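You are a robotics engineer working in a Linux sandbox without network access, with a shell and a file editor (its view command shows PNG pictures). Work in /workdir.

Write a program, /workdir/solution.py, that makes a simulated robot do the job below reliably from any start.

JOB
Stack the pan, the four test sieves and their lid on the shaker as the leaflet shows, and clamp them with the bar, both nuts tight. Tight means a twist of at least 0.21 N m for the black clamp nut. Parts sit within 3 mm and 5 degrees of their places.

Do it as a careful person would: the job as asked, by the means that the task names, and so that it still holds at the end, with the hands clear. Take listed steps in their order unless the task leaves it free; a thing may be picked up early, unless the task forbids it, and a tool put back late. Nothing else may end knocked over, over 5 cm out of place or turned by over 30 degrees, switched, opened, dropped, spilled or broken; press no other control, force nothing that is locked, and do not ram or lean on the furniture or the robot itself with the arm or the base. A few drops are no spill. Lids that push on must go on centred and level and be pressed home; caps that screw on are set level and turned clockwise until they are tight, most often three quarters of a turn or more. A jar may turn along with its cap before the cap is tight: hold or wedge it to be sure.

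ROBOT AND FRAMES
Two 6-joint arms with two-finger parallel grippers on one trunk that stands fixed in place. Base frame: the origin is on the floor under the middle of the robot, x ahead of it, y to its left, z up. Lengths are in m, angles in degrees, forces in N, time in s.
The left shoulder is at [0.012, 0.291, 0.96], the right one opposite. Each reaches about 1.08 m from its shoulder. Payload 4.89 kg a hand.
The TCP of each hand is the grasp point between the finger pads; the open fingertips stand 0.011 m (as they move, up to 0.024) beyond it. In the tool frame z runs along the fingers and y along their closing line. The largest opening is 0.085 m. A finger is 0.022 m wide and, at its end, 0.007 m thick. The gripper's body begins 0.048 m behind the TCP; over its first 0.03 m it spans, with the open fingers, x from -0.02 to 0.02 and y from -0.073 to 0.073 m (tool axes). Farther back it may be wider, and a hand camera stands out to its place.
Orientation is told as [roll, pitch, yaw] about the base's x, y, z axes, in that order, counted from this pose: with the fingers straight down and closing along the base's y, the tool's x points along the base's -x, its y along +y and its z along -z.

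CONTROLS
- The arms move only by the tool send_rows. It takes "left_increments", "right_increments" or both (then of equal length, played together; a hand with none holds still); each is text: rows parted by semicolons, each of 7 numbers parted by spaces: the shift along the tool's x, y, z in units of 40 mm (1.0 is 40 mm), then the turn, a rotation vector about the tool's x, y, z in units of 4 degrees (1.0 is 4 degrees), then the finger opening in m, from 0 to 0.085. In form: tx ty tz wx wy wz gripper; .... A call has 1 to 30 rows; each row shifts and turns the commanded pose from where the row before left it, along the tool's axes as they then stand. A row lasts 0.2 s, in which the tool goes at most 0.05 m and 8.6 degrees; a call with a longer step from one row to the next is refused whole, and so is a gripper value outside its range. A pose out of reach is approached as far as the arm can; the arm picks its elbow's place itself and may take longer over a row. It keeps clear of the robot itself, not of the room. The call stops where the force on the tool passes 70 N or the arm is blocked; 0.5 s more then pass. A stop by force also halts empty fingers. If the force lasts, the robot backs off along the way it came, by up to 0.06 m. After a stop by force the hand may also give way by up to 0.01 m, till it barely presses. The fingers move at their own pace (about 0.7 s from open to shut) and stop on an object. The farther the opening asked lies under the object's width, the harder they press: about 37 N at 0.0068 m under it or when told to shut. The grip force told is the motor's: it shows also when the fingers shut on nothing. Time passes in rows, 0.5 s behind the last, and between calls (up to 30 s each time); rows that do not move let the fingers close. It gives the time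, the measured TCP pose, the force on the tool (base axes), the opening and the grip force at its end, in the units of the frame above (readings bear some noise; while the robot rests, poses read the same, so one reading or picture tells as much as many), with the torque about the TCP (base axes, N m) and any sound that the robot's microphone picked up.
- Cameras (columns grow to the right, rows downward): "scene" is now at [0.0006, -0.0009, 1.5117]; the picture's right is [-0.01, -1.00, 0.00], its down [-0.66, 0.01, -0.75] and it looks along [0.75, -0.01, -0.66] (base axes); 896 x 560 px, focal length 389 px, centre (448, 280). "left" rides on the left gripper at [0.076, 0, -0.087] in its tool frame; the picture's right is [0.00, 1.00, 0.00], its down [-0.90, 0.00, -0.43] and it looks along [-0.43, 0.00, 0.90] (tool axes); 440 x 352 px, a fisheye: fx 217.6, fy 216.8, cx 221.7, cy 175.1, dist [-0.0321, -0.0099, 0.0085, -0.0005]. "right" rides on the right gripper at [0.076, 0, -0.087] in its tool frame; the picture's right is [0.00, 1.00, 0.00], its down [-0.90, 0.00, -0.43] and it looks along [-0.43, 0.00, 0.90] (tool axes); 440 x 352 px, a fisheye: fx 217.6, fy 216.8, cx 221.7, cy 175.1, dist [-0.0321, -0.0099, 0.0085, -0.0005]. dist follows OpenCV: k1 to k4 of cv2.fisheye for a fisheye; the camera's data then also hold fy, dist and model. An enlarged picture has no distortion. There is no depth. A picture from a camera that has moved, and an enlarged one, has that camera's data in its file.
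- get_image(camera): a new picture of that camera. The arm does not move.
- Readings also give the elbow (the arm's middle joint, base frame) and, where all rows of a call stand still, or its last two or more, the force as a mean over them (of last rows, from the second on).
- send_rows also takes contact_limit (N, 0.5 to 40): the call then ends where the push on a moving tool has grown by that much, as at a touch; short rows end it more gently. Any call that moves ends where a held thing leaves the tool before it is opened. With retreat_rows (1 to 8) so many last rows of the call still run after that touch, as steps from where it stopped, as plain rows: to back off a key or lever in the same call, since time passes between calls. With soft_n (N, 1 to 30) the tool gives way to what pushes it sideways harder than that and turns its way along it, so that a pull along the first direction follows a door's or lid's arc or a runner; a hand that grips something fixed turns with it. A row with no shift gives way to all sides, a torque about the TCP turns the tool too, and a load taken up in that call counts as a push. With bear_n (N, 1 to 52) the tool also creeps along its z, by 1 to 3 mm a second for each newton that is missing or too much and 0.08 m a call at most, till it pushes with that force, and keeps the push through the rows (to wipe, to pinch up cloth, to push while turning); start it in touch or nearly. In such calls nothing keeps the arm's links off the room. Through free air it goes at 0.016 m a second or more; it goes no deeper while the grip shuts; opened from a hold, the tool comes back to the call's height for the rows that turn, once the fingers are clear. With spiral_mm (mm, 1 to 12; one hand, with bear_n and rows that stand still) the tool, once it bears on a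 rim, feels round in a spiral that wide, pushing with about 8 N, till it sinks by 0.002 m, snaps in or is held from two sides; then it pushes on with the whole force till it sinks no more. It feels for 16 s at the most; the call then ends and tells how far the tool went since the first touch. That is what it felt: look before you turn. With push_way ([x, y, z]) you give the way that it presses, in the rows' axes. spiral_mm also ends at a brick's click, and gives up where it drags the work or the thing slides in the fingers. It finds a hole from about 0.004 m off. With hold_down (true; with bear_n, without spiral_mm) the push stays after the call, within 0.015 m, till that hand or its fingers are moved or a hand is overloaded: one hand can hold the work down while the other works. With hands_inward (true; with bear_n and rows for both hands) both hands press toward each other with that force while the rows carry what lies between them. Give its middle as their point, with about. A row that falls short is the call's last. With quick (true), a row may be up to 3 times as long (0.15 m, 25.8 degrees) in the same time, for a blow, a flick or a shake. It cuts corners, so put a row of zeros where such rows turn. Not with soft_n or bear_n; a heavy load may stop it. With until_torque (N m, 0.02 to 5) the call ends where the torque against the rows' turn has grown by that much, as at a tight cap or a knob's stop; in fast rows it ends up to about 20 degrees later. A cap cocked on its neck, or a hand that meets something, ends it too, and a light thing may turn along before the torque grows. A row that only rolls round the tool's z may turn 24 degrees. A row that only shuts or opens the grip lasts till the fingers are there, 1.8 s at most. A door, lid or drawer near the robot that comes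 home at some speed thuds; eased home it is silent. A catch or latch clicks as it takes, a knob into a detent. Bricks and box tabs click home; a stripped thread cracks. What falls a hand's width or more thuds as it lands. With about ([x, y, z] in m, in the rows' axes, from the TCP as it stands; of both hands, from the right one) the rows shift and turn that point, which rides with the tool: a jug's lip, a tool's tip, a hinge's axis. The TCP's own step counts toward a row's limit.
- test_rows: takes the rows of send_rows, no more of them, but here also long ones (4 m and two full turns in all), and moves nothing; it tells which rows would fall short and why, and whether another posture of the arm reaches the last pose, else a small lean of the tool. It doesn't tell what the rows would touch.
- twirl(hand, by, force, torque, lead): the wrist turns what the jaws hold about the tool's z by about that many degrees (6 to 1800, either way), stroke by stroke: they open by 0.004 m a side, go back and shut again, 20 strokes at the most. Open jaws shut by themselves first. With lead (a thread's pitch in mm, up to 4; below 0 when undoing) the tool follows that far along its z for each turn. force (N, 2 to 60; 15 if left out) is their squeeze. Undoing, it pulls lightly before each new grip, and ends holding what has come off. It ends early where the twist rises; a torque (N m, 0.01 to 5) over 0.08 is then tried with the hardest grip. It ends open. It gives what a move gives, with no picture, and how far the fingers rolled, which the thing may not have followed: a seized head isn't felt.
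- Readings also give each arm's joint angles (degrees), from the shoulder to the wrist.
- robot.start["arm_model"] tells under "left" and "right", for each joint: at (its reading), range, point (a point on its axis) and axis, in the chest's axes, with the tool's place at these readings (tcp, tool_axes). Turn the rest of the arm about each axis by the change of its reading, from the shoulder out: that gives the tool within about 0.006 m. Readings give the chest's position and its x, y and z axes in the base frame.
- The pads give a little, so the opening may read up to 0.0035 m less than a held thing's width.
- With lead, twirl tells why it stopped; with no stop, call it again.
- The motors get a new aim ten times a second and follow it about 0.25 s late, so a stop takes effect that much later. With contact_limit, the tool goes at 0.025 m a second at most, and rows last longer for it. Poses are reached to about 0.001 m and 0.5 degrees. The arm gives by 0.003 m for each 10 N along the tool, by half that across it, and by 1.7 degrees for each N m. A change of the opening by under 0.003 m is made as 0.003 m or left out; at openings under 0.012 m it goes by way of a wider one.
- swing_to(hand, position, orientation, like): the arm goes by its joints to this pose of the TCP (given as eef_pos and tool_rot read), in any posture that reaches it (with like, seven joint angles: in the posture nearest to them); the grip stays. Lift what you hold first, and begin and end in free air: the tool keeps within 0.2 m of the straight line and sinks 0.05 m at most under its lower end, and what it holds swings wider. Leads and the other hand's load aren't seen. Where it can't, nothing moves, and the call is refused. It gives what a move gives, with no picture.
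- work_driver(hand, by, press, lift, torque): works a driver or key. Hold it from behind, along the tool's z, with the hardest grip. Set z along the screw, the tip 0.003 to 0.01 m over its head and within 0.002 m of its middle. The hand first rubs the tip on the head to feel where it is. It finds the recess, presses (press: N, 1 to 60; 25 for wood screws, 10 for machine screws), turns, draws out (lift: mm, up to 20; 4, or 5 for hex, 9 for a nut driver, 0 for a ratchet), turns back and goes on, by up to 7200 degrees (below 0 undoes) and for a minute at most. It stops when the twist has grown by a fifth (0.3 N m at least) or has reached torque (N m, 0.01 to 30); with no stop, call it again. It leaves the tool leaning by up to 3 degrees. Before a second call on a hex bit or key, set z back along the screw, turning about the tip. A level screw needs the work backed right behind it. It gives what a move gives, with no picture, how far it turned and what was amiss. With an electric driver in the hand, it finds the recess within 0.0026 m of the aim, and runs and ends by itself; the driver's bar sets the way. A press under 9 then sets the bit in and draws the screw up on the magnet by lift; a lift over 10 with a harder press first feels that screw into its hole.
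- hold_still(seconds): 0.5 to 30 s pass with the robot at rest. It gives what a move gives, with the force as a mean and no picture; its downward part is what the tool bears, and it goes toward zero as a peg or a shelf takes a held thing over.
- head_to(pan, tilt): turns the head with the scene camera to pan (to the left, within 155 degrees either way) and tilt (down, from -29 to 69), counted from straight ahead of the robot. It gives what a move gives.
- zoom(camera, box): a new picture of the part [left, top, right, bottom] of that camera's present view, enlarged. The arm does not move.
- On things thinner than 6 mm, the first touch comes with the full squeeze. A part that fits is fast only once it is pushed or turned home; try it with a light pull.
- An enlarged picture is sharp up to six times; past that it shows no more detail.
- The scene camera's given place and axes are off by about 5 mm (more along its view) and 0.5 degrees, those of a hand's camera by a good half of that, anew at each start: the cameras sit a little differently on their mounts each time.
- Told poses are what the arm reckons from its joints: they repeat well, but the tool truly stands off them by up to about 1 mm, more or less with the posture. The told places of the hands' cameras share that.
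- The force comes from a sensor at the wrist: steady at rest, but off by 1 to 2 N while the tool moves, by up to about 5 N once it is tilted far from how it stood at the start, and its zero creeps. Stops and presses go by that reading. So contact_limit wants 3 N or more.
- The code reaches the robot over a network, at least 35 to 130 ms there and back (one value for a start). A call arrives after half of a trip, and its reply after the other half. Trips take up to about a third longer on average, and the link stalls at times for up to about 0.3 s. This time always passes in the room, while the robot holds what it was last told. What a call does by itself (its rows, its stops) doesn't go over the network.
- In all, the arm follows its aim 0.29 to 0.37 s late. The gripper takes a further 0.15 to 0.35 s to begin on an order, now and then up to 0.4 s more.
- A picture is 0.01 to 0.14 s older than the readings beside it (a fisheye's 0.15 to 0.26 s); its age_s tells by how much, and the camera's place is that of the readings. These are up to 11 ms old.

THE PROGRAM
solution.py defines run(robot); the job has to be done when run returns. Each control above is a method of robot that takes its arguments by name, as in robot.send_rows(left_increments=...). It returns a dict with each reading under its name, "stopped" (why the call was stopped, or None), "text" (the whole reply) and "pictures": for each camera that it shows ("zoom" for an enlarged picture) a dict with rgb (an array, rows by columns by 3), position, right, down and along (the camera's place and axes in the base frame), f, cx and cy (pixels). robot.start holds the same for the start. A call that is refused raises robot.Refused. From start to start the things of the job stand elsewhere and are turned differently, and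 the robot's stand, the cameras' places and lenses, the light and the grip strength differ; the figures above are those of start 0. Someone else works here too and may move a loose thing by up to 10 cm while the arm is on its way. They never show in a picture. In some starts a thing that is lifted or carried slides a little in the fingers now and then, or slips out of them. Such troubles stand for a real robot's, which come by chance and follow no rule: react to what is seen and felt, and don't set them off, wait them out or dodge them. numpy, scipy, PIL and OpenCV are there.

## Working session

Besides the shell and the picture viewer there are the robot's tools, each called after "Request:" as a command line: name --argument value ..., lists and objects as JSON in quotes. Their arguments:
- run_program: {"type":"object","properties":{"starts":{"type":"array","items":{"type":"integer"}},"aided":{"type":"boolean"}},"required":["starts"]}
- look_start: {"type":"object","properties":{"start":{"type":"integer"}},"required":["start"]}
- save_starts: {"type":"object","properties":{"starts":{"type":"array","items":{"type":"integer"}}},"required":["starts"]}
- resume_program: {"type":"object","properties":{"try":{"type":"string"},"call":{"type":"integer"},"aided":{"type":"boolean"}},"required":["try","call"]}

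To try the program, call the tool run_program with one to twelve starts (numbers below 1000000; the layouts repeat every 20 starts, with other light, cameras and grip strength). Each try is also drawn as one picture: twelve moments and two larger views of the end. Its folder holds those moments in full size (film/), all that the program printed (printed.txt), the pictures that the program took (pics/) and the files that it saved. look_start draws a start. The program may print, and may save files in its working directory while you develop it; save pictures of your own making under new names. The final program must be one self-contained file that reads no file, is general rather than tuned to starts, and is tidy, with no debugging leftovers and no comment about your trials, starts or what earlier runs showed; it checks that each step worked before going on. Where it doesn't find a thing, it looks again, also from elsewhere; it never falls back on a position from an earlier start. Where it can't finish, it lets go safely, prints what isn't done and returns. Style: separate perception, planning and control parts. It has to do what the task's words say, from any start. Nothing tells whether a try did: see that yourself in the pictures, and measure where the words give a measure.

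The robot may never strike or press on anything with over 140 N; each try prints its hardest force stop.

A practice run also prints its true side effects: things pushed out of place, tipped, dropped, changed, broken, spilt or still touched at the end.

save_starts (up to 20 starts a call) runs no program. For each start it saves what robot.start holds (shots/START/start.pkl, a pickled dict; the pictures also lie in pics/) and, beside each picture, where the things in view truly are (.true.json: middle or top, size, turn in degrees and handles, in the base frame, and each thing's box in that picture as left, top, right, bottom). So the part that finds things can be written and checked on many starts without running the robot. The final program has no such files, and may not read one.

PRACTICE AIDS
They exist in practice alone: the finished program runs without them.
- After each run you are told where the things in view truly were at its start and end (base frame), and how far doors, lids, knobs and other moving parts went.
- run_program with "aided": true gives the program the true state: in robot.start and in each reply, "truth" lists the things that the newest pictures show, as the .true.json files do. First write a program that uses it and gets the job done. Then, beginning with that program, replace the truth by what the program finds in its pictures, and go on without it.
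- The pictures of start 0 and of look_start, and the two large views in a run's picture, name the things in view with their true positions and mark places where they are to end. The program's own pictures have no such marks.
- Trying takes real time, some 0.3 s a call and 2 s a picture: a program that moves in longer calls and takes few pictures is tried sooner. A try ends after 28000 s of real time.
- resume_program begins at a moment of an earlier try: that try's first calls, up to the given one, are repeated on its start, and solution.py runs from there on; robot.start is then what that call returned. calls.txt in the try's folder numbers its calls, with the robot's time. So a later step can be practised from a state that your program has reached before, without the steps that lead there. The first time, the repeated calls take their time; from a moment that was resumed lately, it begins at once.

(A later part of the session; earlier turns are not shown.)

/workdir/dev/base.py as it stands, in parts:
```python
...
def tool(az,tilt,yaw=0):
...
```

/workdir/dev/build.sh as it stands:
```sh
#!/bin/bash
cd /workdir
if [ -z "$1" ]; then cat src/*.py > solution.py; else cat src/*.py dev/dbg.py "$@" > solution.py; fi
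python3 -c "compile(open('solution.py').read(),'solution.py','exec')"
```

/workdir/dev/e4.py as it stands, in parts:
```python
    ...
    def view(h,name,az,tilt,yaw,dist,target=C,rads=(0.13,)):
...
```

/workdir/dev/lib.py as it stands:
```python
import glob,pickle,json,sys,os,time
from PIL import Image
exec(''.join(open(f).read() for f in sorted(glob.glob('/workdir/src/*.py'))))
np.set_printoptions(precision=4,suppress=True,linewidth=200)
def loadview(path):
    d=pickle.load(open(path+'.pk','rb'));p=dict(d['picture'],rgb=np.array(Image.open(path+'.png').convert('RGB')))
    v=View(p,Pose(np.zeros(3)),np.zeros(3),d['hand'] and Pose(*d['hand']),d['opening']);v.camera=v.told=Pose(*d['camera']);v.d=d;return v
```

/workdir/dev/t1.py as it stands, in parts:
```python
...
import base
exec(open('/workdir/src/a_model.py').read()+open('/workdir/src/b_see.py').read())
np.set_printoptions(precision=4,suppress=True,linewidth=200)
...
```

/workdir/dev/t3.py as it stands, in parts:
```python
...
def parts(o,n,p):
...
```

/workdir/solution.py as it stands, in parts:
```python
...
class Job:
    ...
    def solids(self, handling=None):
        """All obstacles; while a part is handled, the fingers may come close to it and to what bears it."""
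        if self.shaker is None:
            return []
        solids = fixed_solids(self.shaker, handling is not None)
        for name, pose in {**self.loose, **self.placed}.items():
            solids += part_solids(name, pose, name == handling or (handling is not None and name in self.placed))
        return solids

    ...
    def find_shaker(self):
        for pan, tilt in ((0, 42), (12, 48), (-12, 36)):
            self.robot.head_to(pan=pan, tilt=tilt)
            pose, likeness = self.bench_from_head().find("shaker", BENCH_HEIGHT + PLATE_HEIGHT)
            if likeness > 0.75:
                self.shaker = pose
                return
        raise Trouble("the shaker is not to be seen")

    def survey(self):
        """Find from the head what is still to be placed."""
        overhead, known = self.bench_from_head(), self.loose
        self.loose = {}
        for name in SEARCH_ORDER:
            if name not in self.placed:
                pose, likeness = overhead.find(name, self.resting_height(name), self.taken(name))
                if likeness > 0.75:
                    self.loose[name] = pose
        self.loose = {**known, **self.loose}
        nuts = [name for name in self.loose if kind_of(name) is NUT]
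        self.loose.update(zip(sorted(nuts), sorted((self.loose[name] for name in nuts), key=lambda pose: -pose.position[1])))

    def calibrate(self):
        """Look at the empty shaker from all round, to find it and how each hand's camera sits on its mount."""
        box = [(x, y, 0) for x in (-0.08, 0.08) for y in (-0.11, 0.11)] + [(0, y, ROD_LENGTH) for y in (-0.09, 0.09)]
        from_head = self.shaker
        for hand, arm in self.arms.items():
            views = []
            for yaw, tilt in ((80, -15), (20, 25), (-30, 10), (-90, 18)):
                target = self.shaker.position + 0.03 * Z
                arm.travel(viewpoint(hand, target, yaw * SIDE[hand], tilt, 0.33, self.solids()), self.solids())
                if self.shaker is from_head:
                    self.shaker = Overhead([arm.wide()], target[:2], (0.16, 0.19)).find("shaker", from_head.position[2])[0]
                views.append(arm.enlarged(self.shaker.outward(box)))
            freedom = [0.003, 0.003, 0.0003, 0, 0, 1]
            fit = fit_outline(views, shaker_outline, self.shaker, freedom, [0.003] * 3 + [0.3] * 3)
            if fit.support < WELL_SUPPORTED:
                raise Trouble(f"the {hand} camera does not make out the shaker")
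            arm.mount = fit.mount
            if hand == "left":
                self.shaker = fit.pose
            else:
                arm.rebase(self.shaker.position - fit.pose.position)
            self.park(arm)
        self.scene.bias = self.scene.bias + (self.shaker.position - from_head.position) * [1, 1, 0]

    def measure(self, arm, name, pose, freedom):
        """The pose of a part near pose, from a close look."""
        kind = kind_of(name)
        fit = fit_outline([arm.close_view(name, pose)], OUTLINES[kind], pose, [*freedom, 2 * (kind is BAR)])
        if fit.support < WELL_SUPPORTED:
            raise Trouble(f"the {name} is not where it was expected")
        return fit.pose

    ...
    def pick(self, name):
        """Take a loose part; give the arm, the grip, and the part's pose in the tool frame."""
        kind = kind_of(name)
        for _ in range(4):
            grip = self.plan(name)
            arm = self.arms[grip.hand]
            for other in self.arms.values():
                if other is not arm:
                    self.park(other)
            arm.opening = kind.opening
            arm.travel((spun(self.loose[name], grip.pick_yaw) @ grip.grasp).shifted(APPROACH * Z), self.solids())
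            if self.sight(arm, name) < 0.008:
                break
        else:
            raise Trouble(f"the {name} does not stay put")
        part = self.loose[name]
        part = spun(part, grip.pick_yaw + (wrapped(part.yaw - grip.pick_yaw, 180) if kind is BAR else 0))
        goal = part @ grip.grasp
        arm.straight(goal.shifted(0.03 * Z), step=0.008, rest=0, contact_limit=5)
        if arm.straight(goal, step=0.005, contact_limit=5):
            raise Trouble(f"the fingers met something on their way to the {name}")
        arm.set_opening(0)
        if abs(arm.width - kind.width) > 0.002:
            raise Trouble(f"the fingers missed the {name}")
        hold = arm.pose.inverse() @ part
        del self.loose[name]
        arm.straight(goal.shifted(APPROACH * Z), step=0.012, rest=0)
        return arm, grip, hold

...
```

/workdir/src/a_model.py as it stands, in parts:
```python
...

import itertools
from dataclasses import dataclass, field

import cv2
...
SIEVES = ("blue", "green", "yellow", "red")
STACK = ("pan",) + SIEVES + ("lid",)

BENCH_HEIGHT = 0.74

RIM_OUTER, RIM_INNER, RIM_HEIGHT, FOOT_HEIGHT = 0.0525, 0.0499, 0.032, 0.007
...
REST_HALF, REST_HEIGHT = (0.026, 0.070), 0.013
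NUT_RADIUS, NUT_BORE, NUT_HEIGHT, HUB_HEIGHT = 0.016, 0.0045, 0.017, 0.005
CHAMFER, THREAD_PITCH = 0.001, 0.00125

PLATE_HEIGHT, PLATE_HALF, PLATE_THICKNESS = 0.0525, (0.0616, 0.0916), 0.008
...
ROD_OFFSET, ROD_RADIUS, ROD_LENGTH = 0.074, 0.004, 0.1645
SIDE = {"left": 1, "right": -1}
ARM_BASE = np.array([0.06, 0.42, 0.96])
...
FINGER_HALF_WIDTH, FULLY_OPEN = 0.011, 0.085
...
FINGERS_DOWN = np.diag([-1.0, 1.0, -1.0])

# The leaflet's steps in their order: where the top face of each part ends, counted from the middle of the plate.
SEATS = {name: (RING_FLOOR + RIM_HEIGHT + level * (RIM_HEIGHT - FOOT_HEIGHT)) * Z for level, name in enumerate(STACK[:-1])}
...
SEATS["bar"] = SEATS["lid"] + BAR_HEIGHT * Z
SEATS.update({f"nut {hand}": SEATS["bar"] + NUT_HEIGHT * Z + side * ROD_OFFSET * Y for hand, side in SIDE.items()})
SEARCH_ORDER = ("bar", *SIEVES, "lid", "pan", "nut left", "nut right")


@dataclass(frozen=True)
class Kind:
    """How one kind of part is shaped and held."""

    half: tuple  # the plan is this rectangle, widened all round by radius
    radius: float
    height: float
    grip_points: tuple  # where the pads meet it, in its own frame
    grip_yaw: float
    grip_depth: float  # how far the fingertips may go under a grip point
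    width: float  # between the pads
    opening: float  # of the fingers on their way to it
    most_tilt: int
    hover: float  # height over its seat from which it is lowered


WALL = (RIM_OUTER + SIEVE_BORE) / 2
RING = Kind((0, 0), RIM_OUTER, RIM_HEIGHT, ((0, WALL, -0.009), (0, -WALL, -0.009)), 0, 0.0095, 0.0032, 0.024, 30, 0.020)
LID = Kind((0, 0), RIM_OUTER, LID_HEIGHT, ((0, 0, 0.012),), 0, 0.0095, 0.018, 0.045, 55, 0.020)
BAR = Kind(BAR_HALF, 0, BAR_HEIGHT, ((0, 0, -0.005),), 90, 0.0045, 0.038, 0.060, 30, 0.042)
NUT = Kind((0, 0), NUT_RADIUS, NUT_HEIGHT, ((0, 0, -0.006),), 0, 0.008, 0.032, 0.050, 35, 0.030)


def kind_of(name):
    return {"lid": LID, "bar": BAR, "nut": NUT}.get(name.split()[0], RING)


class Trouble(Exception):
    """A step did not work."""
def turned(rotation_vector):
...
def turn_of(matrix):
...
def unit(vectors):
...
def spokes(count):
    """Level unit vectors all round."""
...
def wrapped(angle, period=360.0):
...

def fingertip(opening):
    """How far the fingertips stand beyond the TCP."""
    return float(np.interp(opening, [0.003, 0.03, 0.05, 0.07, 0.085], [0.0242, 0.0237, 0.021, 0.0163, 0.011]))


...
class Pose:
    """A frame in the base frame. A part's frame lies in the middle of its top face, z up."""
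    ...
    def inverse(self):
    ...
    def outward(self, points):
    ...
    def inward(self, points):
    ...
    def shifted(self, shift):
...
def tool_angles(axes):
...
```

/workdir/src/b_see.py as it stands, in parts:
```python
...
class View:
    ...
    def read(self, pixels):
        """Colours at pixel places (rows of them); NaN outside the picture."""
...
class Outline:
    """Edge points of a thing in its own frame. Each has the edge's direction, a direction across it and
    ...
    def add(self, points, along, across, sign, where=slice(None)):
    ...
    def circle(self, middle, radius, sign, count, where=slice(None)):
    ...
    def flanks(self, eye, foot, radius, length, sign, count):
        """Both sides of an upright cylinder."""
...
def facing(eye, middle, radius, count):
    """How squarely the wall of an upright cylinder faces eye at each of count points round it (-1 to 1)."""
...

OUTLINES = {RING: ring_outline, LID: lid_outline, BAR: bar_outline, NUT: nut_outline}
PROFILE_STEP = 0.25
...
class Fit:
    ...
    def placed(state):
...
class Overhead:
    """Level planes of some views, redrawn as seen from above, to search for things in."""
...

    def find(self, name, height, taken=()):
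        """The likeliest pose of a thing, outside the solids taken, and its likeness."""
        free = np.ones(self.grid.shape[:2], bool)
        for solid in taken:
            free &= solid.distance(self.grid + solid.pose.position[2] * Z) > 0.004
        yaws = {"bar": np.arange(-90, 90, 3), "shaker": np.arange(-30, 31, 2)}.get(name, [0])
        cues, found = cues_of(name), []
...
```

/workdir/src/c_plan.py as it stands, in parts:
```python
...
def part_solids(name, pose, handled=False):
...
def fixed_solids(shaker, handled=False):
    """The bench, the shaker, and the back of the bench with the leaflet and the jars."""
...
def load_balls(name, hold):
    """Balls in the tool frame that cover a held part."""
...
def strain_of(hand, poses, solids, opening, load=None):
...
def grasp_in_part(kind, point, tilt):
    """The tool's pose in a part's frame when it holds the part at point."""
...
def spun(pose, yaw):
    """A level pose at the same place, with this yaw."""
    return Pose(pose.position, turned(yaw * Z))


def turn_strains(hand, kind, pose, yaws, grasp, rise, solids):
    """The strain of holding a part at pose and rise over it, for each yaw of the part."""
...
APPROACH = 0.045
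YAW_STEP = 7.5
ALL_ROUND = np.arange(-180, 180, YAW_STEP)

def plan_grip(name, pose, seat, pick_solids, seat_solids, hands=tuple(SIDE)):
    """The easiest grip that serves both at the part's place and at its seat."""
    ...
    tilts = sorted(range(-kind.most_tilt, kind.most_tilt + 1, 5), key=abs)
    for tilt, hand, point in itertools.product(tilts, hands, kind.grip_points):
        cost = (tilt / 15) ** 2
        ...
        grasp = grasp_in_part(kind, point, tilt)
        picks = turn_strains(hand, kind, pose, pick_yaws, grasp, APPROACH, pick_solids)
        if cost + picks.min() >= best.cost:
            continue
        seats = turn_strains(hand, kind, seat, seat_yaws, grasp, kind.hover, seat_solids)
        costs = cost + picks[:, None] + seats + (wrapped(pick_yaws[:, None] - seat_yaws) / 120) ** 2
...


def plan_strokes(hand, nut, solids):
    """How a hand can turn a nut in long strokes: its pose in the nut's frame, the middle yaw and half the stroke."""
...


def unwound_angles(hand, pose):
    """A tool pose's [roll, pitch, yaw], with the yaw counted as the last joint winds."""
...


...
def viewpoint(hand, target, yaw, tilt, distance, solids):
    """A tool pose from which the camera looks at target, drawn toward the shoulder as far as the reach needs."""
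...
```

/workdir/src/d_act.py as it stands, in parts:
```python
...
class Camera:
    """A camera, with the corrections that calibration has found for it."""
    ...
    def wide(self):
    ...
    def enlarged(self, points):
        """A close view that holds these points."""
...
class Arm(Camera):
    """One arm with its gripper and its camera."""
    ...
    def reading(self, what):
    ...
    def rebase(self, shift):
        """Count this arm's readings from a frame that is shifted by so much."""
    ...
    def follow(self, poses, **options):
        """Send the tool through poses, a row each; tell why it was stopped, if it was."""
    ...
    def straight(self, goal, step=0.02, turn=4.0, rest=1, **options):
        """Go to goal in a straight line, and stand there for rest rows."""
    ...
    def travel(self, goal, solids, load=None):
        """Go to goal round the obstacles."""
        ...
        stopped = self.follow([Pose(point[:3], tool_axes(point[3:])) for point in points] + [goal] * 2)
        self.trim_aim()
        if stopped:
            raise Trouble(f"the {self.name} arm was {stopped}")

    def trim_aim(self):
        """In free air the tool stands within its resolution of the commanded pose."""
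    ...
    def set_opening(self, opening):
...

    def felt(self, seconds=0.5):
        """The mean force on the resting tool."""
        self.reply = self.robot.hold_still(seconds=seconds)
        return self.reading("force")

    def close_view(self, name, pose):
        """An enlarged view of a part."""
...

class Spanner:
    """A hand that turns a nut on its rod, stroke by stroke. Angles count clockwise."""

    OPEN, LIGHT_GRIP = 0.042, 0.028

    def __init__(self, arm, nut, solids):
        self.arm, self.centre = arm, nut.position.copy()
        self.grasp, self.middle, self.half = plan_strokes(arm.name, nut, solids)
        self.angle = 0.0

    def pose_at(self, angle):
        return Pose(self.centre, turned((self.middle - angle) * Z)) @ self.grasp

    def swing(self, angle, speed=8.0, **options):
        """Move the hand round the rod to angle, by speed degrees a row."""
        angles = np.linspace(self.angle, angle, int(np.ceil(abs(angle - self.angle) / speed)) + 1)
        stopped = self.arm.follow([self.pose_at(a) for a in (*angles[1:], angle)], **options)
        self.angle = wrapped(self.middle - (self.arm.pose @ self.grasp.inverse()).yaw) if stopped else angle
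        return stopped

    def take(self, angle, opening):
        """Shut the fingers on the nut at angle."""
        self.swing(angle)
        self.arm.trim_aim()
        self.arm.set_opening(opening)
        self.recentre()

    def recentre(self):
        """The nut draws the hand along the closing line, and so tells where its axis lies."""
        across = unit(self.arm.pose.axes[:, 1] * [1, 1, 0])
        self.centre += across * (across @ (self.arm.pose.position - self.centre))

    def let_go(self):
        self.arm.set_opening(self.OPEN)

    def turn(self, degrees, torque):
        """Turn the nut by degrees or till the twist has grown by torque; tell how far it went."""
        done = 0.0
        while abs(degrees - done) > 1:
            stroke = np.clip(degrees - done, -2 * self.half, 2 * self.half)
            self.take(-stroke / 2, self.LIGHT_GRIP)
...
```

```bash
cd /workdir && cp -r src src_v1 && python3 - <<'E'
import re
def sub(path,a,b):
    s=open(path).read();assert s.count(a)==1,(path,a,s.count(a));open(path,'w').write(s.replace(a,b))
A,B,C,D='src/a_model.py','src/b_see.py','src/c_plan.py','src/d_act.py'
sub(A,'import itertools\n','import itertools\nfrom contextlib import contextmanager\n')
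sub(A,'CHAMFER, THREAD_PITCH = 0.001, 0.00125\n','CHAMFER, THREAD_PITCH, THREAD_RUN = 0.001, 0.00125, 0.0075\nTIGHT = 0.21\n')
sub(A,'STACK = ("pan",) + SIEVES + ("lid",)\n','STACK = ("pan",) + SIEVES + ("lid",)\nNUTS = ("nut left", "nut right")\nBENEATH = dict(zip(STACK[1:], STACK))\n')
sub(A,'SEATS.update({f"nut {hand}": SEATS["bar"] + NUT_HEIGHT * Z + side * ROD_OFFSET * Y for hand, side in SIDE.items()})\nSEARCH_ORDER = ("bar", *SIEVES, "lid", "pan", "nut left", "nut right")',
 'SEATS.update({nut: SEATS["bar"] + (NUT_HEIGHT + THREAD_RUN) * Z + side * ROD_OFFSET * Y for nut, side in zip(NUTS, (1, -1))})\nSEARCH_ORDER = ("bar", *SIEVES, "lid", "pan", *NUTS)')
sub(A,"# The leaflet's steps in their order: where the top face of each part ends, counted from the middle of the plate.","# The leaflet's steps in their order: where the top face of each part rests, counted from the middle of the plate.\n# A nut rests on the start of its thread.")
sub(A,'90, 0.0045, 0.038','90, 0.004, 0.038')
sub(B,'''OUTLINES = {RING''','''def rod_tips_outline(eye):
    """What stands of the rods over the bar, in the shaker's frame."""
    outline = Outline()
    for side in (1, -1):
        tip = side * ROD_OFFSET * Y + ROD_LENGTH * Z
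        outline.circle(tip, ROD_RADIUS - CHAMFER, 0, 30)
        outline.circle(tip - CHAMFER * Z, ROD_RADIUS, 0, 30, facing(eye, tip, ROD_RADIUS, 30) < 0.05)
        outline.flanks(eye, tip - 0.015 * Z, ROD_RADIUS, 0.013, 0, 10)
    return outline


OUTLINES = {RING''')
sub(C,'''    """A level pose at the same place, with this yaw."""
    return Pose(pose.position, turned(yaw * Z))''','''    """The pose turned about its own upright axis to this yaw."""
    return Pose(pose.position, pose.axes @ turned((yaw - pose.yaw) * Z))''')
sub(C,'def plan_grip(name, pose, seat, pick_solids, seat_solids, hands=tuple(SIDE)):','def plan_grip(name, pose, seat, solids):')
sub(C,'itertools.product(tilts, hands, kind.grip_points)','itertools.product(tilts, SIDE, kind.grip_points)')
sub(C,'APPROACH, pick_solids)','APPROACH, solids)');sub(C,'kind.hover, seat_solids)','kind.hover, solids)')
s=open(C).read();i=s.index('def plan_strokes');j=s.index('def unwound_angles')
s=s[:i]+'''@dataclass
class Strokes:
    """A way to turn a nut: the hand, its pose in the nut's frame, the middle yaw and half of the longest stroke."""

    hand: str
    grasp: Pose
    middle: float
    half: float
    cost: float


def plan_strokes(nut, solids):
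    """The easiest way to turn a nut in long strokes."""
    options = []
    for hand, tilt in itertools.product(SIDE, range(-NUT.most_tilt, NUT.most_tilt + 1, 5)):
        grasp = grasp_in_part(NUT, NUT.grip_points[0], tilt)
        strains = turn_strains(hand, NUT, nut, ALL_ROUND, grasp, 0.012, solids)
        for steps in range(3, 12):
            worst = ndimage.maximum_filter1d(strains, 2 * steps + 1, mode="wrap")
            cost = worst.min() + (tilt / 15) ** 2 + 30 / steps
            options.append(Strokes(hand, grasp, ALL_ROUND[worst.argmin()], steps * YAW_STEP, cost))
    best = min(options, key=lambda option: option.cost)
    if not np.isfinite(best.cost):
        raise Trouble("no hand can turn the nut")
    return best


'''+s[j:]
s=s.rstrip('\n')+'''


def lookout(target, solids):
    """The hand, and its pose, for a look at target from above."""
    hand = "left" if target[1] > 0 else "right"
    ahead = target - ARM_BASE * [1, SIDE[hand], 1]
    return hand, viewpoint(hand, target, np.degrees(np.arctan2(ahead[1], ahead[0])), 5, 0.3, solids)
'''
open(C,'w').write(s)
sub(D,'''        self.trim_aim()
        if stopped:
            raise Trouble(f"the {self.name} arm was {stopped}")
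''','''        self.trim_aim()
        if stopped or np.linalg.norm(self.pose.position - goal.position) > 0.005:
            raise Trouble(f"the {self.name} hand did not get there: {stopped or 'out of reach'}")
''')
sub(D,'''    def felt(self, seconds=0.5):
        """The mean force on the resting tool."""
        self.reply = self.robot.hold_still(seconds=seconds)
        return self.reading("force")
''','''    def rise(self, height, rest=1):
        return self.straight(self.aim.shifted(height * Z), step=0.012, rest=rest)

    def holds(self, kind):
        return self.opening == 0 and abs(self.width - kind.width) < min(0.004, 0.7 * kind.width)
''')
s=open(D).read();i=s.index('class Spanner')
s=s[:i]+'''class Spanner:
    """A hand that turns a nut on its rod, stroke by stroke. Angles count clockwise."""

    OPEN, LIGHT_GRIP, HARD_GRIP = 0.042, 0.028, 0.0
    SNUG, FIRM = 0.09, 1.55 * TIGHT

    def __init__(self, arm, nut, strokes):
        self.arm, self.centre, self.strokes = arm, nut.position.copy(), strokes
        self.angle = self.idle_twist = 0.0

    def pose_at(self, angle):
        return Pose(self.centre, turned((self.strokes.middle - angle) * Z)) @ self.strokes.grasp

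    @property
    def twist(self):
        """The torque that the nut sets against a clockwise turn."""
        lever = self.arm.pose.position - self.centre
        return (self.arm.reading("torque") + np.cross(lever, self.arm.reading("force")))[2] - self.idle_twist

    def swing(self, angle, speed=8.0):
        """Move the hand round the rod to angle, by speed degrees a row."""
        angles = np.linspace(self.angle, angle, int(np.ceil(abs(angle - self.angle) / speed)) + 1)
        stopped = self.arm.follow([self.pose_at(a) for a in (*angles[1:], angle)])
        self.angle = angle
        if stopped:
            raise Trouble(f"the hand at the nut was {stopped}")

    def take(self, angle, opening):
        """Shut the fingers on the nut at angle."""
        self.swing(angle)
        self.arm.trim_aim()
        self.idle_twist += self.twist
        self.arm.set_opening(opening)
        if abs(self.arm.width - NUT.width) > 0.003:
            raise Trouble("the fingers missed the nut")
        self.recentre()

    def recentre(self):
        """The nut draws the hand along the closing line, and so tells where its axis lies."""
        across = unit(self.arm.pose.axes[:, 1] * [1, 1, 0])
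        self.centre += across * (across @ (self.arm.pose.position - self.centre))

    def let_go(self, degrees, lowest):
        """Open the fingers, and follow the nut down its thread."""
        self.recentre()
        self.arm.set_opening(self.OPEN)
        self.centre[2] = max(self.centre[2] - THREAD_PITCH * degrees / 360, lowest)

    def turn(self, degrees, opening, lowest):
        """Turn the nut by degrees, or till it is snug; tell whether it is."""
        count = int(np.ceil(abs(degrees) / (2 * self.strokes.half)))
        stroke, twists = degrees / count, [0.0]
        for _ in range(count):
            self.take(-stroke / 2, opening)
            self.swing(stroke / 2)
            twists.append(self.twist)
            self.let_go(stroke, lowest)
            if min(twists[-2:]) > self.SNUG:
                return True
        return False

    def tighten(self):
        """Turn on in short steps with the hardest grip till the nut is firm; give the twist that it stood."""
        half, stood = self.strokes.half, 0.0
        for _ in range(6):
            self.take(-half, self.HARD_GRIP)
            twists = []
            while self.angle < half and stood < self.FIRM:
                self.swing(self.angle + YAW_STEP, speed=2.5)
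                twists.append(self.twist)
                stood = max(stood, sum(twists[-4:]) / 4)
            self.arm.set_opening(self.OPEN)
            if stood >= self.FIRM:
                break
        return stood
'''
s=s.replace('def __init__(self, arm, nut, strokes):\n        self.arm, self.centre, self.strokes = arm, nut.position.copy(), strokes','def __init__(self, arm, nut, lowest, strokes):\n        self.arm, self.centre, self.lowest, self.strokes = arm, nut.position.copy(), lowest, strokes')
s=s.replace('let_go(self, degrees, lowest)','let_go(self, degrees)').replace('/ 360, lowest)','/ 360, self.lowest)').replace('opening, lowest):','opening):').replace('let_go(stroke, lowest)','let_go(stroke)')
open(D,'w').write(s)
E
cat > src/e_job.py <<'E'


# ======================================================================================
# The job
# ======================================================================================

BENCH_MIDDLE, BENCH_HALF = (0.85, 0.03), (0.33, 0.62)
LIKELY_FROM_HEAD, LIKELY_FROM_HAND, WELL_SUPPORTED = 0.75, 0.55, 0.4
SEATED_WITHIN, SEATED_LEAN = 0.0025, 3.0
FEELING_ROUND = np.vstack([np.zeros((2, 3)), 0.0015 * spokes(6), 0.003 * spokes(8)])
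NUT_SHORT, BACK_OFF = 0.001, 75
ATTEMPTS = 6


@dataclass
class Load:
    """A part in the hand: its pose in the tool frame, and where it was taken from."""

    name: str
    hold: Pose
    origin: Pose


class Bench:
    """What is known of the shaker and the parts."""

    def __init__(self):
        self.shaker = None
        self.loose, self.placed, self.tight = {}, {}, set()

    def solids(self, handling=None):
        """All obstacles; while a part is handled, the fingers may come close to it and to what bears it."""
        if self.shaker is None:
            return []
        solids = fixed_solids(self.shaker, handling is not None)
        for name, pose in {**self.loose, **self.placed}.items():
            solids += part_solids(name, pose, name == handling or (handling is not None and name in self.placed))
        return solids

    def taken(self, but):
        """Where a part that lies on the bench can't be."""
        others = [part_solids(name, pose)[0] for name, pose in self.loose.items() if name != but]
        return fixed_solids(self.shaker)[1:] + others

    def resting_height(self, name):
        kind = kind_of(name)
        return self.shaker.position[2] - PLATE_HEIGHT + kind.height + REST_HEIGHT * (kind is BAR)

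    def on_bench(self, name, pose):
        return pose.position[2] < self.resting_height(name) + PLATE_HEIGHT / 2

    def seat_of(self, name):
        """A part of the stack goes onto the one beneath it, a trifle nearer to the shaker's axis."""
        seat = self.shaker @ Pose(SEATS[name])
        if name in BENEATH:
            offset = self.placed[BENEATH[name]].position - self.shaker.outward(SEATS[BENEATH[name]])
            seat = seat.shifted(offset - np.clip(offset, -0.0003, 0.0003))
        return seat

    def undone(self):
        return [f"the {name} is not in place" for name in SEATS if name not in self.placed] + [
            f"the {name} is not tight" for name in NUTS if name not in self.tight
        ]


def seated(name, pose, seat):
    offset = seat.inward(pose.position)
    play = 2 * SEATED_WITHIN * np.array([1, 1, 0.8 if kind_of(name) is NUT else 0.5])
    return bool(np.all(np.abs(offset) < play)) and pose.lean < SEATED_LEAN * (2 if kind_of(name) is NUT else 1)


class Job:
    """The steps of the work. One arm works at a time."""

    def __init__(self, robot):
        self.robot, self.bench = robot, Bench()
        self.arms = {hand: Arm(robot, hand) for hand in SIDE}
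        self.scene = Camera(robot, "scene")
        self.arm, self.load, self.astray = self.arms["left"], None, set()

    # ---- the arms ----

    def park(self, arm):
        goal = Pose(np.array([0.5, 0.58 * SIDE[arm.name], 1.12]), FINGERS_DOWN)
        if np.linalg.norm(arm.aim.position - goal.position) > 0.02:
            arm.travel(goal, self.bench.solids())

    def park_both(self):
        for arm in sorted(self.arms.values(), key=lambda arm: arm is not self.arm):
            self.park(arm)

    def send(self, hand, goal, opening):
        """Bring an empty hand to goal, with the other out of its way."""
        for arm in self.arms.values():
            if arm.name != hand:
                self.park(arm)
        self.arm = self.arms[hand]
        self.arm.opening = opening
        self.arm.travel(goal, self.bench.solids())

    # ---- looking ----

    def bench_from_head(self):
        self.park_both()
        self.scene.wide()
        corners = np.array([(x, y, 0) for x in (-0.9, 0.9) for y in (-0.05, 0.9)])
        middle = np.array([*BENCH_MIDDLE, BENCH_HEIGHT])
        views = [self.scene.enlarged(middle + corners * (*BENCH_HALF, 0) * (1, side, 1)) for side in (1, -1)]
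        return Overhead(views, BENCH_MIDDLE, BENCH_HALF)

    def find_shaker(self):
        for pan, tilt in ((0, 42), (12, 48), (-12, 36)):
            self.robot.head_to(pan=pan, tilt=tilt)
            pose, likeness = self.bench_from_head().find("shaker", BENCH_HEIGHT + PLATE_HEIGHT)
            if likeness > LIKELY_FROM_HEAD:
                self.bench.shaker = pose
                return
        raise Trouble("the shaker is not to be seen")

    def calibrate(self):
        """Look at the empty shaker from all round, to find it and how each hand's camera sits on its mount."""
        box = [(x, y, 0) for x in (-0.08, 0.08) for y in (-0.11, 0.11)] + [(0, y, ROD_LENGTH) for y in (-0.09, 0.09)]
        bench = self.bench
        from_head = bench.shaker
        for hand, arm in self.arms.items():
            views = []
            for yaw, tilt in ((80, -15), (20, 25), (-30, 10), (-90, 18)):
                target = bench.shaker.position + 0.03 * Z
                self.send(hand, viewpoint(hand, target, yaw * SIDE[hand], tilt, 0.33, bench.solids()), FULLY_OPEN)
                if bench.shaker is from_head:
                    bench.shaker = Overhead([arm.wide()], target[:2], (0.16, 0.19)).find("shaker", from_head.position[2])[0]
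                views.append(arm.enlarged(bench.shaker.outward(box)))
            freedom = [0.003, 0.003, 0.0003, 0, 0, 1]
            fit = fit_outline(views, shaker_outline, bench.shaker, freedom, [0.003] * 3 + [0.3] * 3)
            if fit.support < WELL_SUPPORTED:
                raise Trouble(f"the {hand} camera does not make out the shaker")
            arm.mount = fit.mount
            if hand == "left":
                bench.shaker = fit.pose
            else:
                arm.rebase(bench.shaker.position - fit.pose.position)
        self.scene.bias = self.scene.bias + (bench.shaker.position - from_head.position) * [1, 1, 0]

    def survey(self):
        """Find from the head what is still to be placed."""
        bench, overhead = self.bench, self.bench_from_head()
        known, bench.loose = bench.loose, {}
        for name in SEARCH_ORDER:
            if name not in bench.placed:
                pose, likeness = overhead.find(name, bench.resting_height(name), bench.taken(name))
                if likeness > LIKELY_FROM_HEAD:
                    bench.loose[name] = pose
        nuts = [name for name in NUTS if name in bench.loose]
        bench.loose.update(zip(nuts, sorted((bench.loose[name] for name in nuts), key=lambda pose: -pose.position[1])))
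        bench.loose = {**known, **bench.loose}

    def measure(self, name, pose, shift, lean, rise=None):
        """The pose of a part that lies about shift, rise and lean off pose, from a close look."""
        kind = kind_of(name)
        freedom = [shift, shift, rise or shift, lean, lean, 2 * (kind is BAR)]
        fit = fit_outline([self.arm.close_view(name, pose)], OUTLINES[kind], pose, freedom)
        if fit.support < WELL_SUPPORTED:
            raise Trouble(f"the {name} is not where it was expected")
        return fit.pose

    def sight(self, name, near):
        """Look with the working hand for a loose part round the pose near."""
        bench, overhead = self.bench, Overhead([self.arm.wide()], near.position[:2], (0.22, 0.22))
        on_bench = bench.on_bench(name, near)
        height, taken = (bench.resting_height(name), bench.taken(name)) if on_bench else (near.position[2], ())
        pose, likeness = overhead.find(name, height, taken)
        if likeness < LIKELY_FROM_HAND:
            raise Trouble(f"the {name} is not where it was")
        rise = 0.001 if on_bench and name != "bar" else 0.005
        bench.loose[name] = self.measure(name, pose, 0.0025, 0 if on_bench else 3, rise)

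    def places_to_search(self, name):
        """Where a part was last, then where the head sees it, then all over the bench."""
        bench = self.bench
        last = bench.loose.pop(name, bench.shaker)
        if last is not bench.shaker and not bench.on_bench(name, last):
            yield bench.seat_of(name).position
        height = bench.resting_height(name)
        yield np.array([*last.position[:2], height])
        self.survey()
        if name in bench.loose:
            yield bench.loose.pop(name).position
        spots = [np.array([x, y, height]) for x in (0.7, 0.95) for y in (-0.45, -0.2, 0.25, 0.5)]
        yield from sorted(spots, key=lambda spot: np.linalg.norm(spot - last.position))

    def search(self, name):
        for place in self.places_to_search(name):
            try:
                self.send(*lookout(place, self.bench.solids()), FULLY_OPEN)
                self.sight(name, Pose(place))
                return
            except Trouble:
                continue
        raise Trouble(f"the {name} is nowhere to be seen")

    def sight_seat(self, name, grip):
        """Measure a seat from where the part will be held over it: the camera's errors then cancel."""
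        bench, kind = self.bench, kind_of(name)
        seat = spun(bench.seat_of(name), grip.seat_yaw)
        if not bench.on_bench(name, bench.loose[name]):
            return seat
        self.send(grip.hand, (seat @ grip.grasp).shifted(kind.hover * Z), kind.opening)
        if name in BENEATH:
            beneath = BENEATH[name]
            bench.placed[beneath] = self.measure(beneath, bench.placed[beneath], 0.0015, 0.5)
            return spun(bench.seat_of(name), grip.seat_yaw)
        if kind is RING:
            outline, marks, size = shaker_outline, [0 * Z], 0.08
        else:
            sides = (1, -1) if kind is BAR else (np.sign(SEATS[name][1]),)
            outline, marks, size = rod_tips_outline, [side * ROD_OFFSET * Y + ROD_LENGTH * Z for side in sides], 0.02
        views = [self.arm.enlarged(bench.shaker.outward(mark + size * spokes(16))) for mark in marks]
        freedom = [0.0012, 0.0012, 0.0003 if kind is NUT else 0.001, 0, 0, 0.3 * (kind is BAR)]
        fit = fit_outline(views, outline, bench.shaker, freedom)
        return fit.pose @ bench.shaker.inverse() @ seat if fit.support > WELL_SUPPORTED else seat

    # ---- moving parts ----

    def approach(self, name):
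        """Bring a hand over a loose part; give the part's pose, the hand's pose on it, and the seat."""
        bench, kind = self.bench, kind_of(name)
        sighted_for = seat = None
        for _ in range(4):
            before = bench.loose[name]
            grip = plan_grip(name, before, bench.seat_of(name), bench.solids(name))
            if sighted_for != (grip.hand, grip.seat_yaw, *grip.grasp.position):
                sighted_for, seat = (grip.hand, grip.seat_yaw, *grip.grasp.position), self.sight_seat(name, grip)
            self.send(grip.hand, (spun(before, grip.pick_yaw) @ grip.grasp).shifted(APPROACH * Z), kind.opening)
            self.sight(name, before)
            part = bench.loose[name]
            turn = wrapped(part.yaw - grip.pick_yaw, 180) if kind is BAR else 0
            part = spun(part, grip.pick_yaw + turn)
            goal = part @ grip.grasp
            clear = np.isfinite(strain_of(grip.hand, [goal], bench.solids(name), kind.opening)[0])
            if clear and abs(turn) < 8 and np.linalg.norm(part.position - before.position) < 0.012:
                return part, goal, seat
        raise Trouble(f"the {name} does not stay put")

    def pick(self, name, part, goal):
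        arm = self.arm
        stopped = arm.straight(goal.shifted(0.033 * Z), step=0.008, rest=0, contact_limit=6)
        if stopped or arm.straight(goal, step=0.005, contact_limit=6):
            raise Trouble(f"the fingers met something on their way to the {name}")
        arm.set_opening(0)
        if not arm.holds(kind_of(name)):
            raise Trouble(f"the fingers missed the {name}")
        self.load = Load(name, arm.pose.inverse() @ part, self.bench.loose.pop(name))
        arm.straight(goal.shifted(APPROACH * Z), step=0.012)
        self.check_load()

    def check_load(self):
        """See that the part is still held, and how it sits in the fingers; give its pose."""
        arm, load = self.arm, self.load
        if not arm.holds(kind_of(load.name)):
            raise Trouble(f"the {load.name} has slipped out of the fingers")
        pose = self.measure(load.name, arm.pose @ load.hold, 0.002, 2)
        load.hold = arm.pose.inverse() @ pose
        return pose

    def carry(self, place, height):
        """Bring the held part to height over place."""
        load = self.load
        goal = (place @ load.hold.inverse()).shifted(height * Z)
        self.arm.travel(goal, self.bench.solids(), load_balls(load.name, load.hold))

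    def lower(self, name, seat):
        """Lower the held part till it rests; while it catches on an edge, try again a little aside."""
        arm, hover = self.arm, kind_of(name).hover
        for offset in FEELING_ROUND:
            self.check_load()
            goal = seat.shifted(offset) @ self.load.hold.inverse()
            arm.straight(goal.shifted((hover - 0.004) * Z), step=0.002, turn=1)
            arm.straight(goal.shifted(-0.003 * Z), step=0.002, contact_limit=8)
            if seated(name, self.check_load(), seat):
                return
            arm.straight(goal.shifted(hover * Z), step=0.004)
        raise Trouble(f"the {name} does not go into its seat")

    def release(self):
        """Let go of the held part and draw the hand up; the part counts as loose."""
        arm, load, self.load = self.arm, self.load, None
        self.bench.loose[load.name] = arm.pose @ load.hold
        arm.set_opening(kind_of(load.name).opening)
        arm.rise(APPROACH, rest=2)

    def install(self, name):
        """Bring a part to its seat."""
        bench = self.bench
        if name in self.astray or name not in bench.loose:
            self.search(name)
        self.astray.add(name)
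        seat = bench.seat_of(name)
        if not seated(name, bench.loose[name], seat):
            part, goal, seat = self.approach(name)
            self.pick(name, part, goal)
            self.carry(seat, kind_of(name).hover)
            self.lower(name, seat)
            self.release()
            bench.loose[name] = self.measure(name, bench.loose[name], 0.001, 2, 0.002)
            if not seated(name, bench.loose[name], seat):
                raise Trouble(f"the {name} did not stay in its seat")
        bench.placed[name] = bench.loose.pop(name)

    def withdraw(self, name):
        """After a mishap: set down what is held, open the fingers and draw the hand up."""
        arm, load = self.arm, self.load
        if load and arm.holds(kind_of(load.name)):
            try:
                arm.rise(0.02)
                self.carry(load.origin, APPROACH)
                arm.straight(arm.aim.shifted(-(APPROACH + 0.005) * Z), step=0.004, contact_limit=8)
            except Trouble:
                arm.straight(arm.aim.shifted(-0.3 * Z), step=0.005, contact_limit=8)
        if load:
            self.release()
        elif name:
            arm.set_opening(max(arm.opening, kind_of(name).opening))
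            arm.rise(0.03)

    # ---- the clamp ----

    @contextmanager
    def spanner_on(self, name):
        """Put a hand round a nut that is on its rod, and take it away afterwards."""
        bench, nut = self.bench, self.bench.placed[name]
        strokes = plan_strokes(nut, bench.solids(name))
        spanner = Spanner(self.arms[strokes.hand], nut, bench.seat_of(name).position[2] - THREAD_RUN, strokes)
        self.send(strokes.hand, spanner.pose_at(0).shifted(0.03 * Z), Spanner.OPEN)
        if self.arm.straight(spanner.pose_at(0), step=0.005, contact_limit=8):
            raise Trouble(f"the fingers met something on their way to the {name}")
        try:
            yield spanner
        finally:
            bench.placed[name] = Pose(spanner.centre)
        spanner.swing(0)
        self.arm.rise(0.03, rest=2)

    def run_down(self, name):
        """Screw a nut down till it is just short of the bar: one nut alone would tip the bar."""
        bench = self.bench
        short = bench.seat_of(name).position[2] - THREAD_RUN + NUT_SHORT
        with self.spanner_on(name) as spanner:
            self.measure(name, Pose(spanner.centre), 0.001, 0, 0.002)
            spanner.turn(360 * max(spanner.centre[2] - short, 0.0001) / THREAD_PITCH, Spanner.LIGHT_GRIP)
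            spanner.swing(0)
            self.measure(name, Pose(spanner.centre), 0.001, 0, 0.002)
        self.measure("bar", bench.placed["bar"], 0.001, 2, 0.002)

    def make_snug(self, spanner):
        if not spanner.turn(360 * THREAD_RUN / THREAD_PITCH, Spanner.LIGHT_GRIP):
            raise Trouble("a nut does not come home")

    def balance(self, name):
        """Bring a nut home, which tips the bar against the other nut; then ease it so that the bar can lie level."""
        with self.spanner_on(name) as spanner:
            self.make_snug(spanner)
            spanner.turn(-BACK_OFF, Spanner.HARD_GRIP)

    def tighten(self, name):
        self.bench.tight.discard(name)
        with self.spanner_on(name) as spanner:
            twist = spanner.tighten()
        if twist < 1.15 * TIGHT:
            raise Trouble(f"the {name} stands a twist of only {twist:.2f} N m")
        self.bench.tight.add(name)
        print(f"the {name} stands a twist of {twist:.2f} N m")

    def check_clamp(self, name):
        if not seated("bar", self.measure("bar", self.bench.placed["bar"], 0.001, 2, 0.002), self.bench.placed["bar"]):
            raise Trouble("the bar does not lie level")

    # ---- the whole ----

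    def attempt(self, step, name=None):
        """Do a step; after a mishap, withdraw and do it again."""
        for _ in range(ATTEMPTS):
            try:
                return step(name) if name else step()
            except (Trouble, self.robot.Refused) as trouble:
                print(f"{trouble}; trying again")
                self.withdraw(name)
        raise Trouble(f"{ATTEMPTS} attempts have failed")

    def do(self):
        for step in (self.find_shaker, self.calibrate, self.survey):
            self.attempt(step)
        for name in SEATS:
            self.attempt(self.install, name)
            if name in NUTS:
                nut = self.bench.placed[name]
                self.bench.placed[name] = Pose(np.array([*nut.position[:2], self.bench.seat_of(name).position[2]]))
                self.attempt(self.run_down, name)
        first, second = NUTS
        self.attempt(self.balance, second)
        for name in (first, second, first):
            self.attempt(self.tighten, name)
        self.check_clamp(first)


def run(robot):
    job = Job(robot)
    for part_of_job in (job.do, job.park_both):
        try:
            part_of_job()
        except (Trouble, robot.Refused) as trouble:
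            print(f"Giving up: {trouble}")
    print("; ".join(job.bench.undone()) or "The stack is clamped.")
E
cat > dev/dbg.py <<'E'


import pickle as _pk, time as _time, traceback as _tb, builtins as _bi
from PIL import Image as _Im
np.set_printoptions(precision=4,suppress=True,linewidth=200)
_log=open('log.txt','w');_N=[0];SAVE=True;_SPY=[None]
def say(*a): _bi.print(*[np.round(x,2) if isinstance(x,np.ndarray) and np.abs(x).max()>2 else x for x in a],file=_log,flush=True)
def print(*a): say('PRINT',_N[0],*a);_bi.print(*a)
class Spy:
    def __init__(s,r): s.r=r;s.start=r.start;s.Refused=r.Refused;s.truth=r.start.get('truth');s.last=None;_SPY[0]=s
    def __getattr__(s,name):
        def call(**kw):
            _N[0]+=1;t=getattr(s.r,name)(**kw)
            if t.get('truth') is not None: s.truth=t['truth']
            if name in('send_rows','hold_still','twirl'):
                h='left' if 'left_increments' in kw else 'right' if 'right_increments' in kw else kw.get('hand',s.last or 'left');s.last=h
                rows=kw.get(h+'_increments','');o={k:v for k,v in kw.items() if 'increments' not in k}
                say(' #%d %.1f %s %s n%d'%(_N[0],t['clock'],name[:4],h[0],len(rows.split(';'))),o or '',t[h+'_eef_pos'],t[h+'_tool_rot'],'F',t[h+'_force'],'T',t[h+'_torque'],'w',t[h+'_width'],t[h+'_grip_force'],
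                    ' | '.join(l[:300] for l in t['text'].split('\n') if not l.startswith(('left','right','chest','head','clock'))))
            return t
        return call
def flat(p): return p and (p.position,p.axes)
def keep(view,name,**extra):
    _Im.fromarray(view.picture['rgb']).save(name+'.png')
    _pk.dump(dict(picture={k:v for k,v in view.picture.items() if k!='rgb'},camera=flat(view.camera),hand=flat(view.hand),opening=view.opening,truth=_SPY[0].truth,**extra),open(name+'.pk','wb'))
def near_truth(p,key):
    T=[t for t in _SPY[0].truth or [] if any(k in t['name'] for k in dict(rin=('test sieve','pan'),lid=('lid',),bar=('clamp bar',),nut=('nut',)).get(key,()))]
    top=lambda t:np.array([*t['centre'][:2],t['foot_top_z'][1]-(.024 if key=='lid' else 0)])
    if not T: return ''
    t=min(T,key=lambda t:np.linalg.norm(top(t)-p.position));return 'err %s tilt %s'%(np.round((p.position-top(t))*1000,1),t.get('tilt'))
_fit=fit_outline
def fit_outline(views,outline_from,pose,freedom,*a):
    r=_fit(views,outline_from,pose,freedom,*a);nm=getattr(outline_from,'__name__','x')[:3]
    say('  fit',_N[0],nm,'at',r.pose.position,'d',np.round((r.pose.position-pose.position)*1000,1),np.round(turn_of(r.pose.axes@pose.axes.T),1),'lean %.1f sup %.2f'%(r.pose.lean,r.support),*((r.mount.position*1000,turn_of(r.mount.axes)) if a else ()),near_truth(r.pose,nm))
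    if SAVE:
        for i,v in enumerate(views): keep(v,'v%03d_%s%d'%(_N[0],nm,i),start=flat(pose),fit=flat(r.pose),freedom=freedom)
    return r
_find=Overhead.find
def _f(s,name,height,*a):
    r=_find(s,name,height,*a);say('  find',_N[0],name,r[0].position,'%.0f'%r[0].yaw,'like %.2f'%r[1])
    if SAVE:
        for i,v in enumerate(s.views): keep(v,'v%03d_find%d'%(_N[0],i))
    return r
Overhead.find=_f
_pg=plan_grip
def plan_grip(name,*a,**k):
    g=_pg(name,*a,**k);say('PLAN',name,g.hand,'cost %.2f'%g.cost,'tool',np.round(tool_angles((turned(g.pick_yaw*Z)@g.grasp.axes))),np.round(tool_angles((turned(g.seat_yaw*Z)@g.grasp.axes))));return g
_ps=plan_strokes
def plan_strokes(*a):
    g=_ps(*a);say('STROKES',g.hand,g.middle,g.half,'cost %.1f'%g.cost,np.round(tool_angles(g.grasp.axes)));return g
_seated=seated
def seated(name,pose,seat):
    r=_seated(name,pose,seat)
    if np.linalg.norm(pose.position-seat.position)<.05: say('SEAT',_N[0],name,np.round(seat.inward(pose.position)*1000,1),'lean %.1f'%pose.lean,r)
    return r
_TW=[];_lg=Spanner.let_go
def _letgo(s,d): _TW.append(s.twist);return _lg(s,d)
Spanner.let_go=_letgo
_turn=Spanner.turn
def _t(s,d,o):
    _TW.clear();r=_turn(s,d,o);say('TURN',_N[0],'%.0f'%d,np.round(_TW,2),r);return r
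Spanner.turn=_t
_sw=Spanner.swing
def _swing(s,angle,speed=8.0):
    _sw(s,angle,speed)
    if speed<5: _TW.append(s.twist)
Spanner.swing=_swing
_ti=Spanner.tighten
def _tig(s):
    _TW.clear();r=_ti(s);say('TIGHTEN',_N[0],np.round(_TW,2),'%.2f'%r);return r
Spanner.tighten=_tig
def _state(s):
    b=s.bench
    return dict(shaker=flat(b.shaker),loose={k:flat(v) for k,v in b.loose.items()},placed={k:flat(v) for k,v in b.placed.items()},cams={c.name:(flat(c.mount),c.bias) for c in (*s.arms.values(),s.scene)},opening={h:a.opening for h,a in s.arms.items()},call=_N[0],arm=s.arm.name,astray=s.astray)
Job.state=_state
def restored(robot,st):
    pics={}
    for c in('left','right','scene'): pics.update(robot.get_image(camera=c)['pictures'])
    robot.start['pictures']=pics
    j=Job(Spy(robot));b=j.bench;b.shaker=Pose(*st['shaker']);b.loose={k:Pose(*v) for k,v in st['loose'].items()};b.placed={k:Pose(*v) for k,v in st['placed'].items()}
    for h,a in j.arms.items(): a.mount=Pose(*st['cams'][h][0]);a.rebase(st['cams'][h][1]);a.opening=st['opening'][h]
    j.scene.bias=st['cams']['scene'][1];j.arm=j.arms[st['arm']];j.astray=st['astray'];return j
_att=Job.attempt
def _attempt(s,step,*a):
    say('==',step.__name__,*a,'from call',_N[0])
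    if s.bench.shaker: _pk.dump(s.state(),open('state_%03d.pk'%_N[0],'wb'))
    r=_att(s,step,*a)
    if step.__name__=='survey': keep(s.scene.enlarged(np.array([(1.2,y,z) for y in(0.02,.48) for z in(.74,1.02)])),'leaflet')
    return r
Job.attempt=_attempt
_run=run
def run(robot):
    try: _run(Spy(robot))
    except Exception: say(_tb.format_exc());_bi.print(_tb.format_exc()[-300:])
E
dev/build.sh /dev/null; cat dev/t4.py; python3 -m pyflakes solution.py 2>&1 | head
```

```text
exec(open('/workdir/dev/lib.py').read())
def draw(v,outl,pose):
    im=cv2.resize(np.uint8(255*(v.picture['rgb']/255.)**.7),None,fx=2,fy=2,interpolation=cv2.INTER_CUBIC)
    pts,px,n,s=outl(pose.inward(v.camera.position)).seen_in(v,pose)
    for q in px: cv2.circle(im,tuple(int(c) for c in np.rint((q+.5)*2*16-8)),16,(255,0,255),-1,cv2.LINE_AA,4)
    return im
if __name__=='__main__':
  ims=[]
  for n in ['pan','blue','green','yellow','red','lid','bar','nut']:
    k=kind_of(n)
    for w in('pre','held','post'):
        f=f'runs/007_start0/{n[:3]}_{w}'
        if not os.path.exists(f+'.pk'): continue
        v=loadview(f);p=Pose(v.d['true'],turned(v.d['yaw']*Z));t0=time.time()
        fr=[.003,.003,.001,0,0,0] if w=='pre' else [.002,.002,.002,2,2,0]
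        if k is BAR: fr[5]=2
        r=fit_outline([v],OUTLINES[k],p,fr);t1=time.time()-t0
        rng=np.random.default_rng(1);alt=[fit_outline([v],OUTLINES[k],Pose(p.position+rng.normal(size=3)*fr[:3],turned(rng.normal(size=3)*fr[3:])@p.axes),fr).pose.position for _ in range(4)]
        print(n,w,((r.pose.position-p.position)*1000).round(2),turn_of(r.pose.axes@p.axes.T).round(2),'%.2f'%r.support,'dev',(np.linalg.norm(np.array(alt)-r.pose.position,axis=1)*1000).round(2),'%.1fs'%t1)
        Image.fromarray(draw(v,OUTLINES[k],r.pose)).save(f'tmp/{n[:3]}_{w}.png')
python3.13: No module named pyflakes
```

```bash
cd /workdir && cat > dev/sub.py <<'E'
A,B,C,D,J=['/workdir/src/'+f for f in('a_model.py','b_see.py','c_plan.py','d_act.py','e_job.py')]
def sub(path,a,b):
    s=open(path).read();assert s.count(a)==1,(path,a,s.count(a));open(path,'w').write(s.replace(a,b))
def between(path,a,b,new):
    s=open(path).read();assert s.count(a)==1,(a,s.count(a));i=s.index(a);j=s.index(b,i+1) if b else len(s);open(path,'w').write(s[:i]+new+s[j:])
E
python3 - <<'E'
exec(open('dev/sub.py').read())
sub(A,'import contextmanager','import contextmanager, suppress')
sub(A,'0.050, 35, 0.030)','0.050, 35, 0.024)')
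sub(B,'''    def find(self, name, height, taken=()):
        """The likeliest pose of a thing, outside the solids taken, and its likeness."""
        free = np.ones(self.grid.shape[:2], bool)
''','''    def find(self, name, height, taken=(), within=np.inf):
        """The likeliest pose of a thing, outside the solids taken and within so far of the middle, and its likeness."""
        free = np.linalg.norm(self.grid - self.grid.mean((0, 1)), axis=-1) < within
''')
sub(J,'''        height, taken = (bench.resting_height(name), bench.taken(name)) if on_bench else (near.position[2], ())
        pose, likeness = overhead.find(name, height, taken)
''','''        if on_bench:
            pose, likeness = overhead.find(name, bench.resting_height(name), bench.taken(name))
        else:
            pose, likeness = overhead.find(name, near.position[2], within=0.04)
''')
sub(J,'''        last = bench.loose.pop(name, bench.shaker)
        if last is not bench.shaker and not bench.on_bench(name, last):
            yield bench.seat_of(name).position
        height = bench.resting_height(name)
        yield np.array([*last.position[:2], height])
''','''        seat, height = bench.seat_of(name).position, bench.resting_height(name)
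        last = bench.loose.pop(name).position if name in bench.loose else np.array([*BENCH_MIDDLE, 0])
        if np.linalg.norm(last - seat) < 0.1:
            yield seat
        yield np.array([*last[:2], height])
''')
sub(J,'spot - last.position))','spot - last))')
sub(J,'''        self.load = Load(name, arm.pose.inverse() @ part, self.bench.loose.pop(name))
''','''        self.load = Load(name, arm.pose.inverse() @ part, part)
        del self.bench.loose[name]
''')
between(J,'        if load and arm.holds(kind_of(load.name)):','        elif name:','''        if load:
            if arm.holds(kind_of(name)):
                with suppress(Trouble):
                    arm.rise(0.02)
                    self.carry(load.origin, APPROACH)
            if arm.holds(kind_of(name)):
                drop = (arm.pose @ load.hold).position[2] - self.bench.resting_height(name) + 0.005
                arm.straight(arm.aim.shifted(-drop * Z), step=0.004, contact_limit=8)
            self.release()
''')
E
dev/build.sh /dev/null; cat > dev/t7.py <<'E'
exec(open('/workdir/dev/lib.py').read())
for x in(.86,.9):
  for y in(.04,.06):
    b=Bench();b.shaker=Pose(np.array([x,y,.7925]));b.placed={n:b.shaker@Pose(SEATS[n]) for n in SEATS}
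    for n in NUTS:
        t=time.time();g=plan_strokes(b.placed[n].shifted(-.007*Z),b.solids(n));print(x,y,n,g.hand,g.middle,g.half,'%.1f'%g.cost,tool_angles(g.grasp.axes).round(),'%.1fs'%(time.time()-t))
for x in (.7,.95):
  for y in (-.45,-.2,.25,.5):
    h,p=lookout(np.array([x,y,.77]),b.solids());print(x,y,h,p.position)
h,p=lookout(b.seat_of('lid').position,b.solids());print(h,p.position)
E
python3 dev/t7.py
```

```text
0.86 0.04 nut left left -45.0 82.5 2.8 [0. 0. 0.] 0.3s
0.86 0.04 nut right right 22.5 60.0 4.8 [  0. -15.   0.] 0.2s
0.86 0.06 nut left left -45.0 82.5 2.8 [0. 0. 0.] 0.1s
0.86 0.06 nut right right 30.0 52.5 5.4 [  0. -15.   0.] 0.2s
0.9 0.04 nut left left -22.5 60.0 5.1 [  0. -15.   0.] 0.3s
0.9 0.04 nut right right 22.5 45.0 6.9 [  0. -20.   0.] 0.3s
0.9 0.06 nut left left -15.0 60.0 4.8 [  0. -15.   0.] 0.3s
0.9 0.06 nut right right 22.5 52.5 7.8 [  0. -25.   0.] 0.1s
0.7 -0.45 right [ 0.6312 -0.4468  0.9486]
0.7 -0.2 right [ 0.6349 -0.2224  0.9486]
0.7 0.25 left [0.6335 0.2677 0.9486]
0.7 0.5 left [0.6317 0.4915 0.9486]
0.95 -0.45 right [ 0.8812 -0.4477  0.9486]
0.95 -0.2 right [ 0.8832 -0.2165  0.9486]
0.95 0.25 left [0.8824 0.2629 0.9486]
0.95 0.5 left [0.8815 0.4938 0.9486]
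left [0.823  0.093  1.1076]
```

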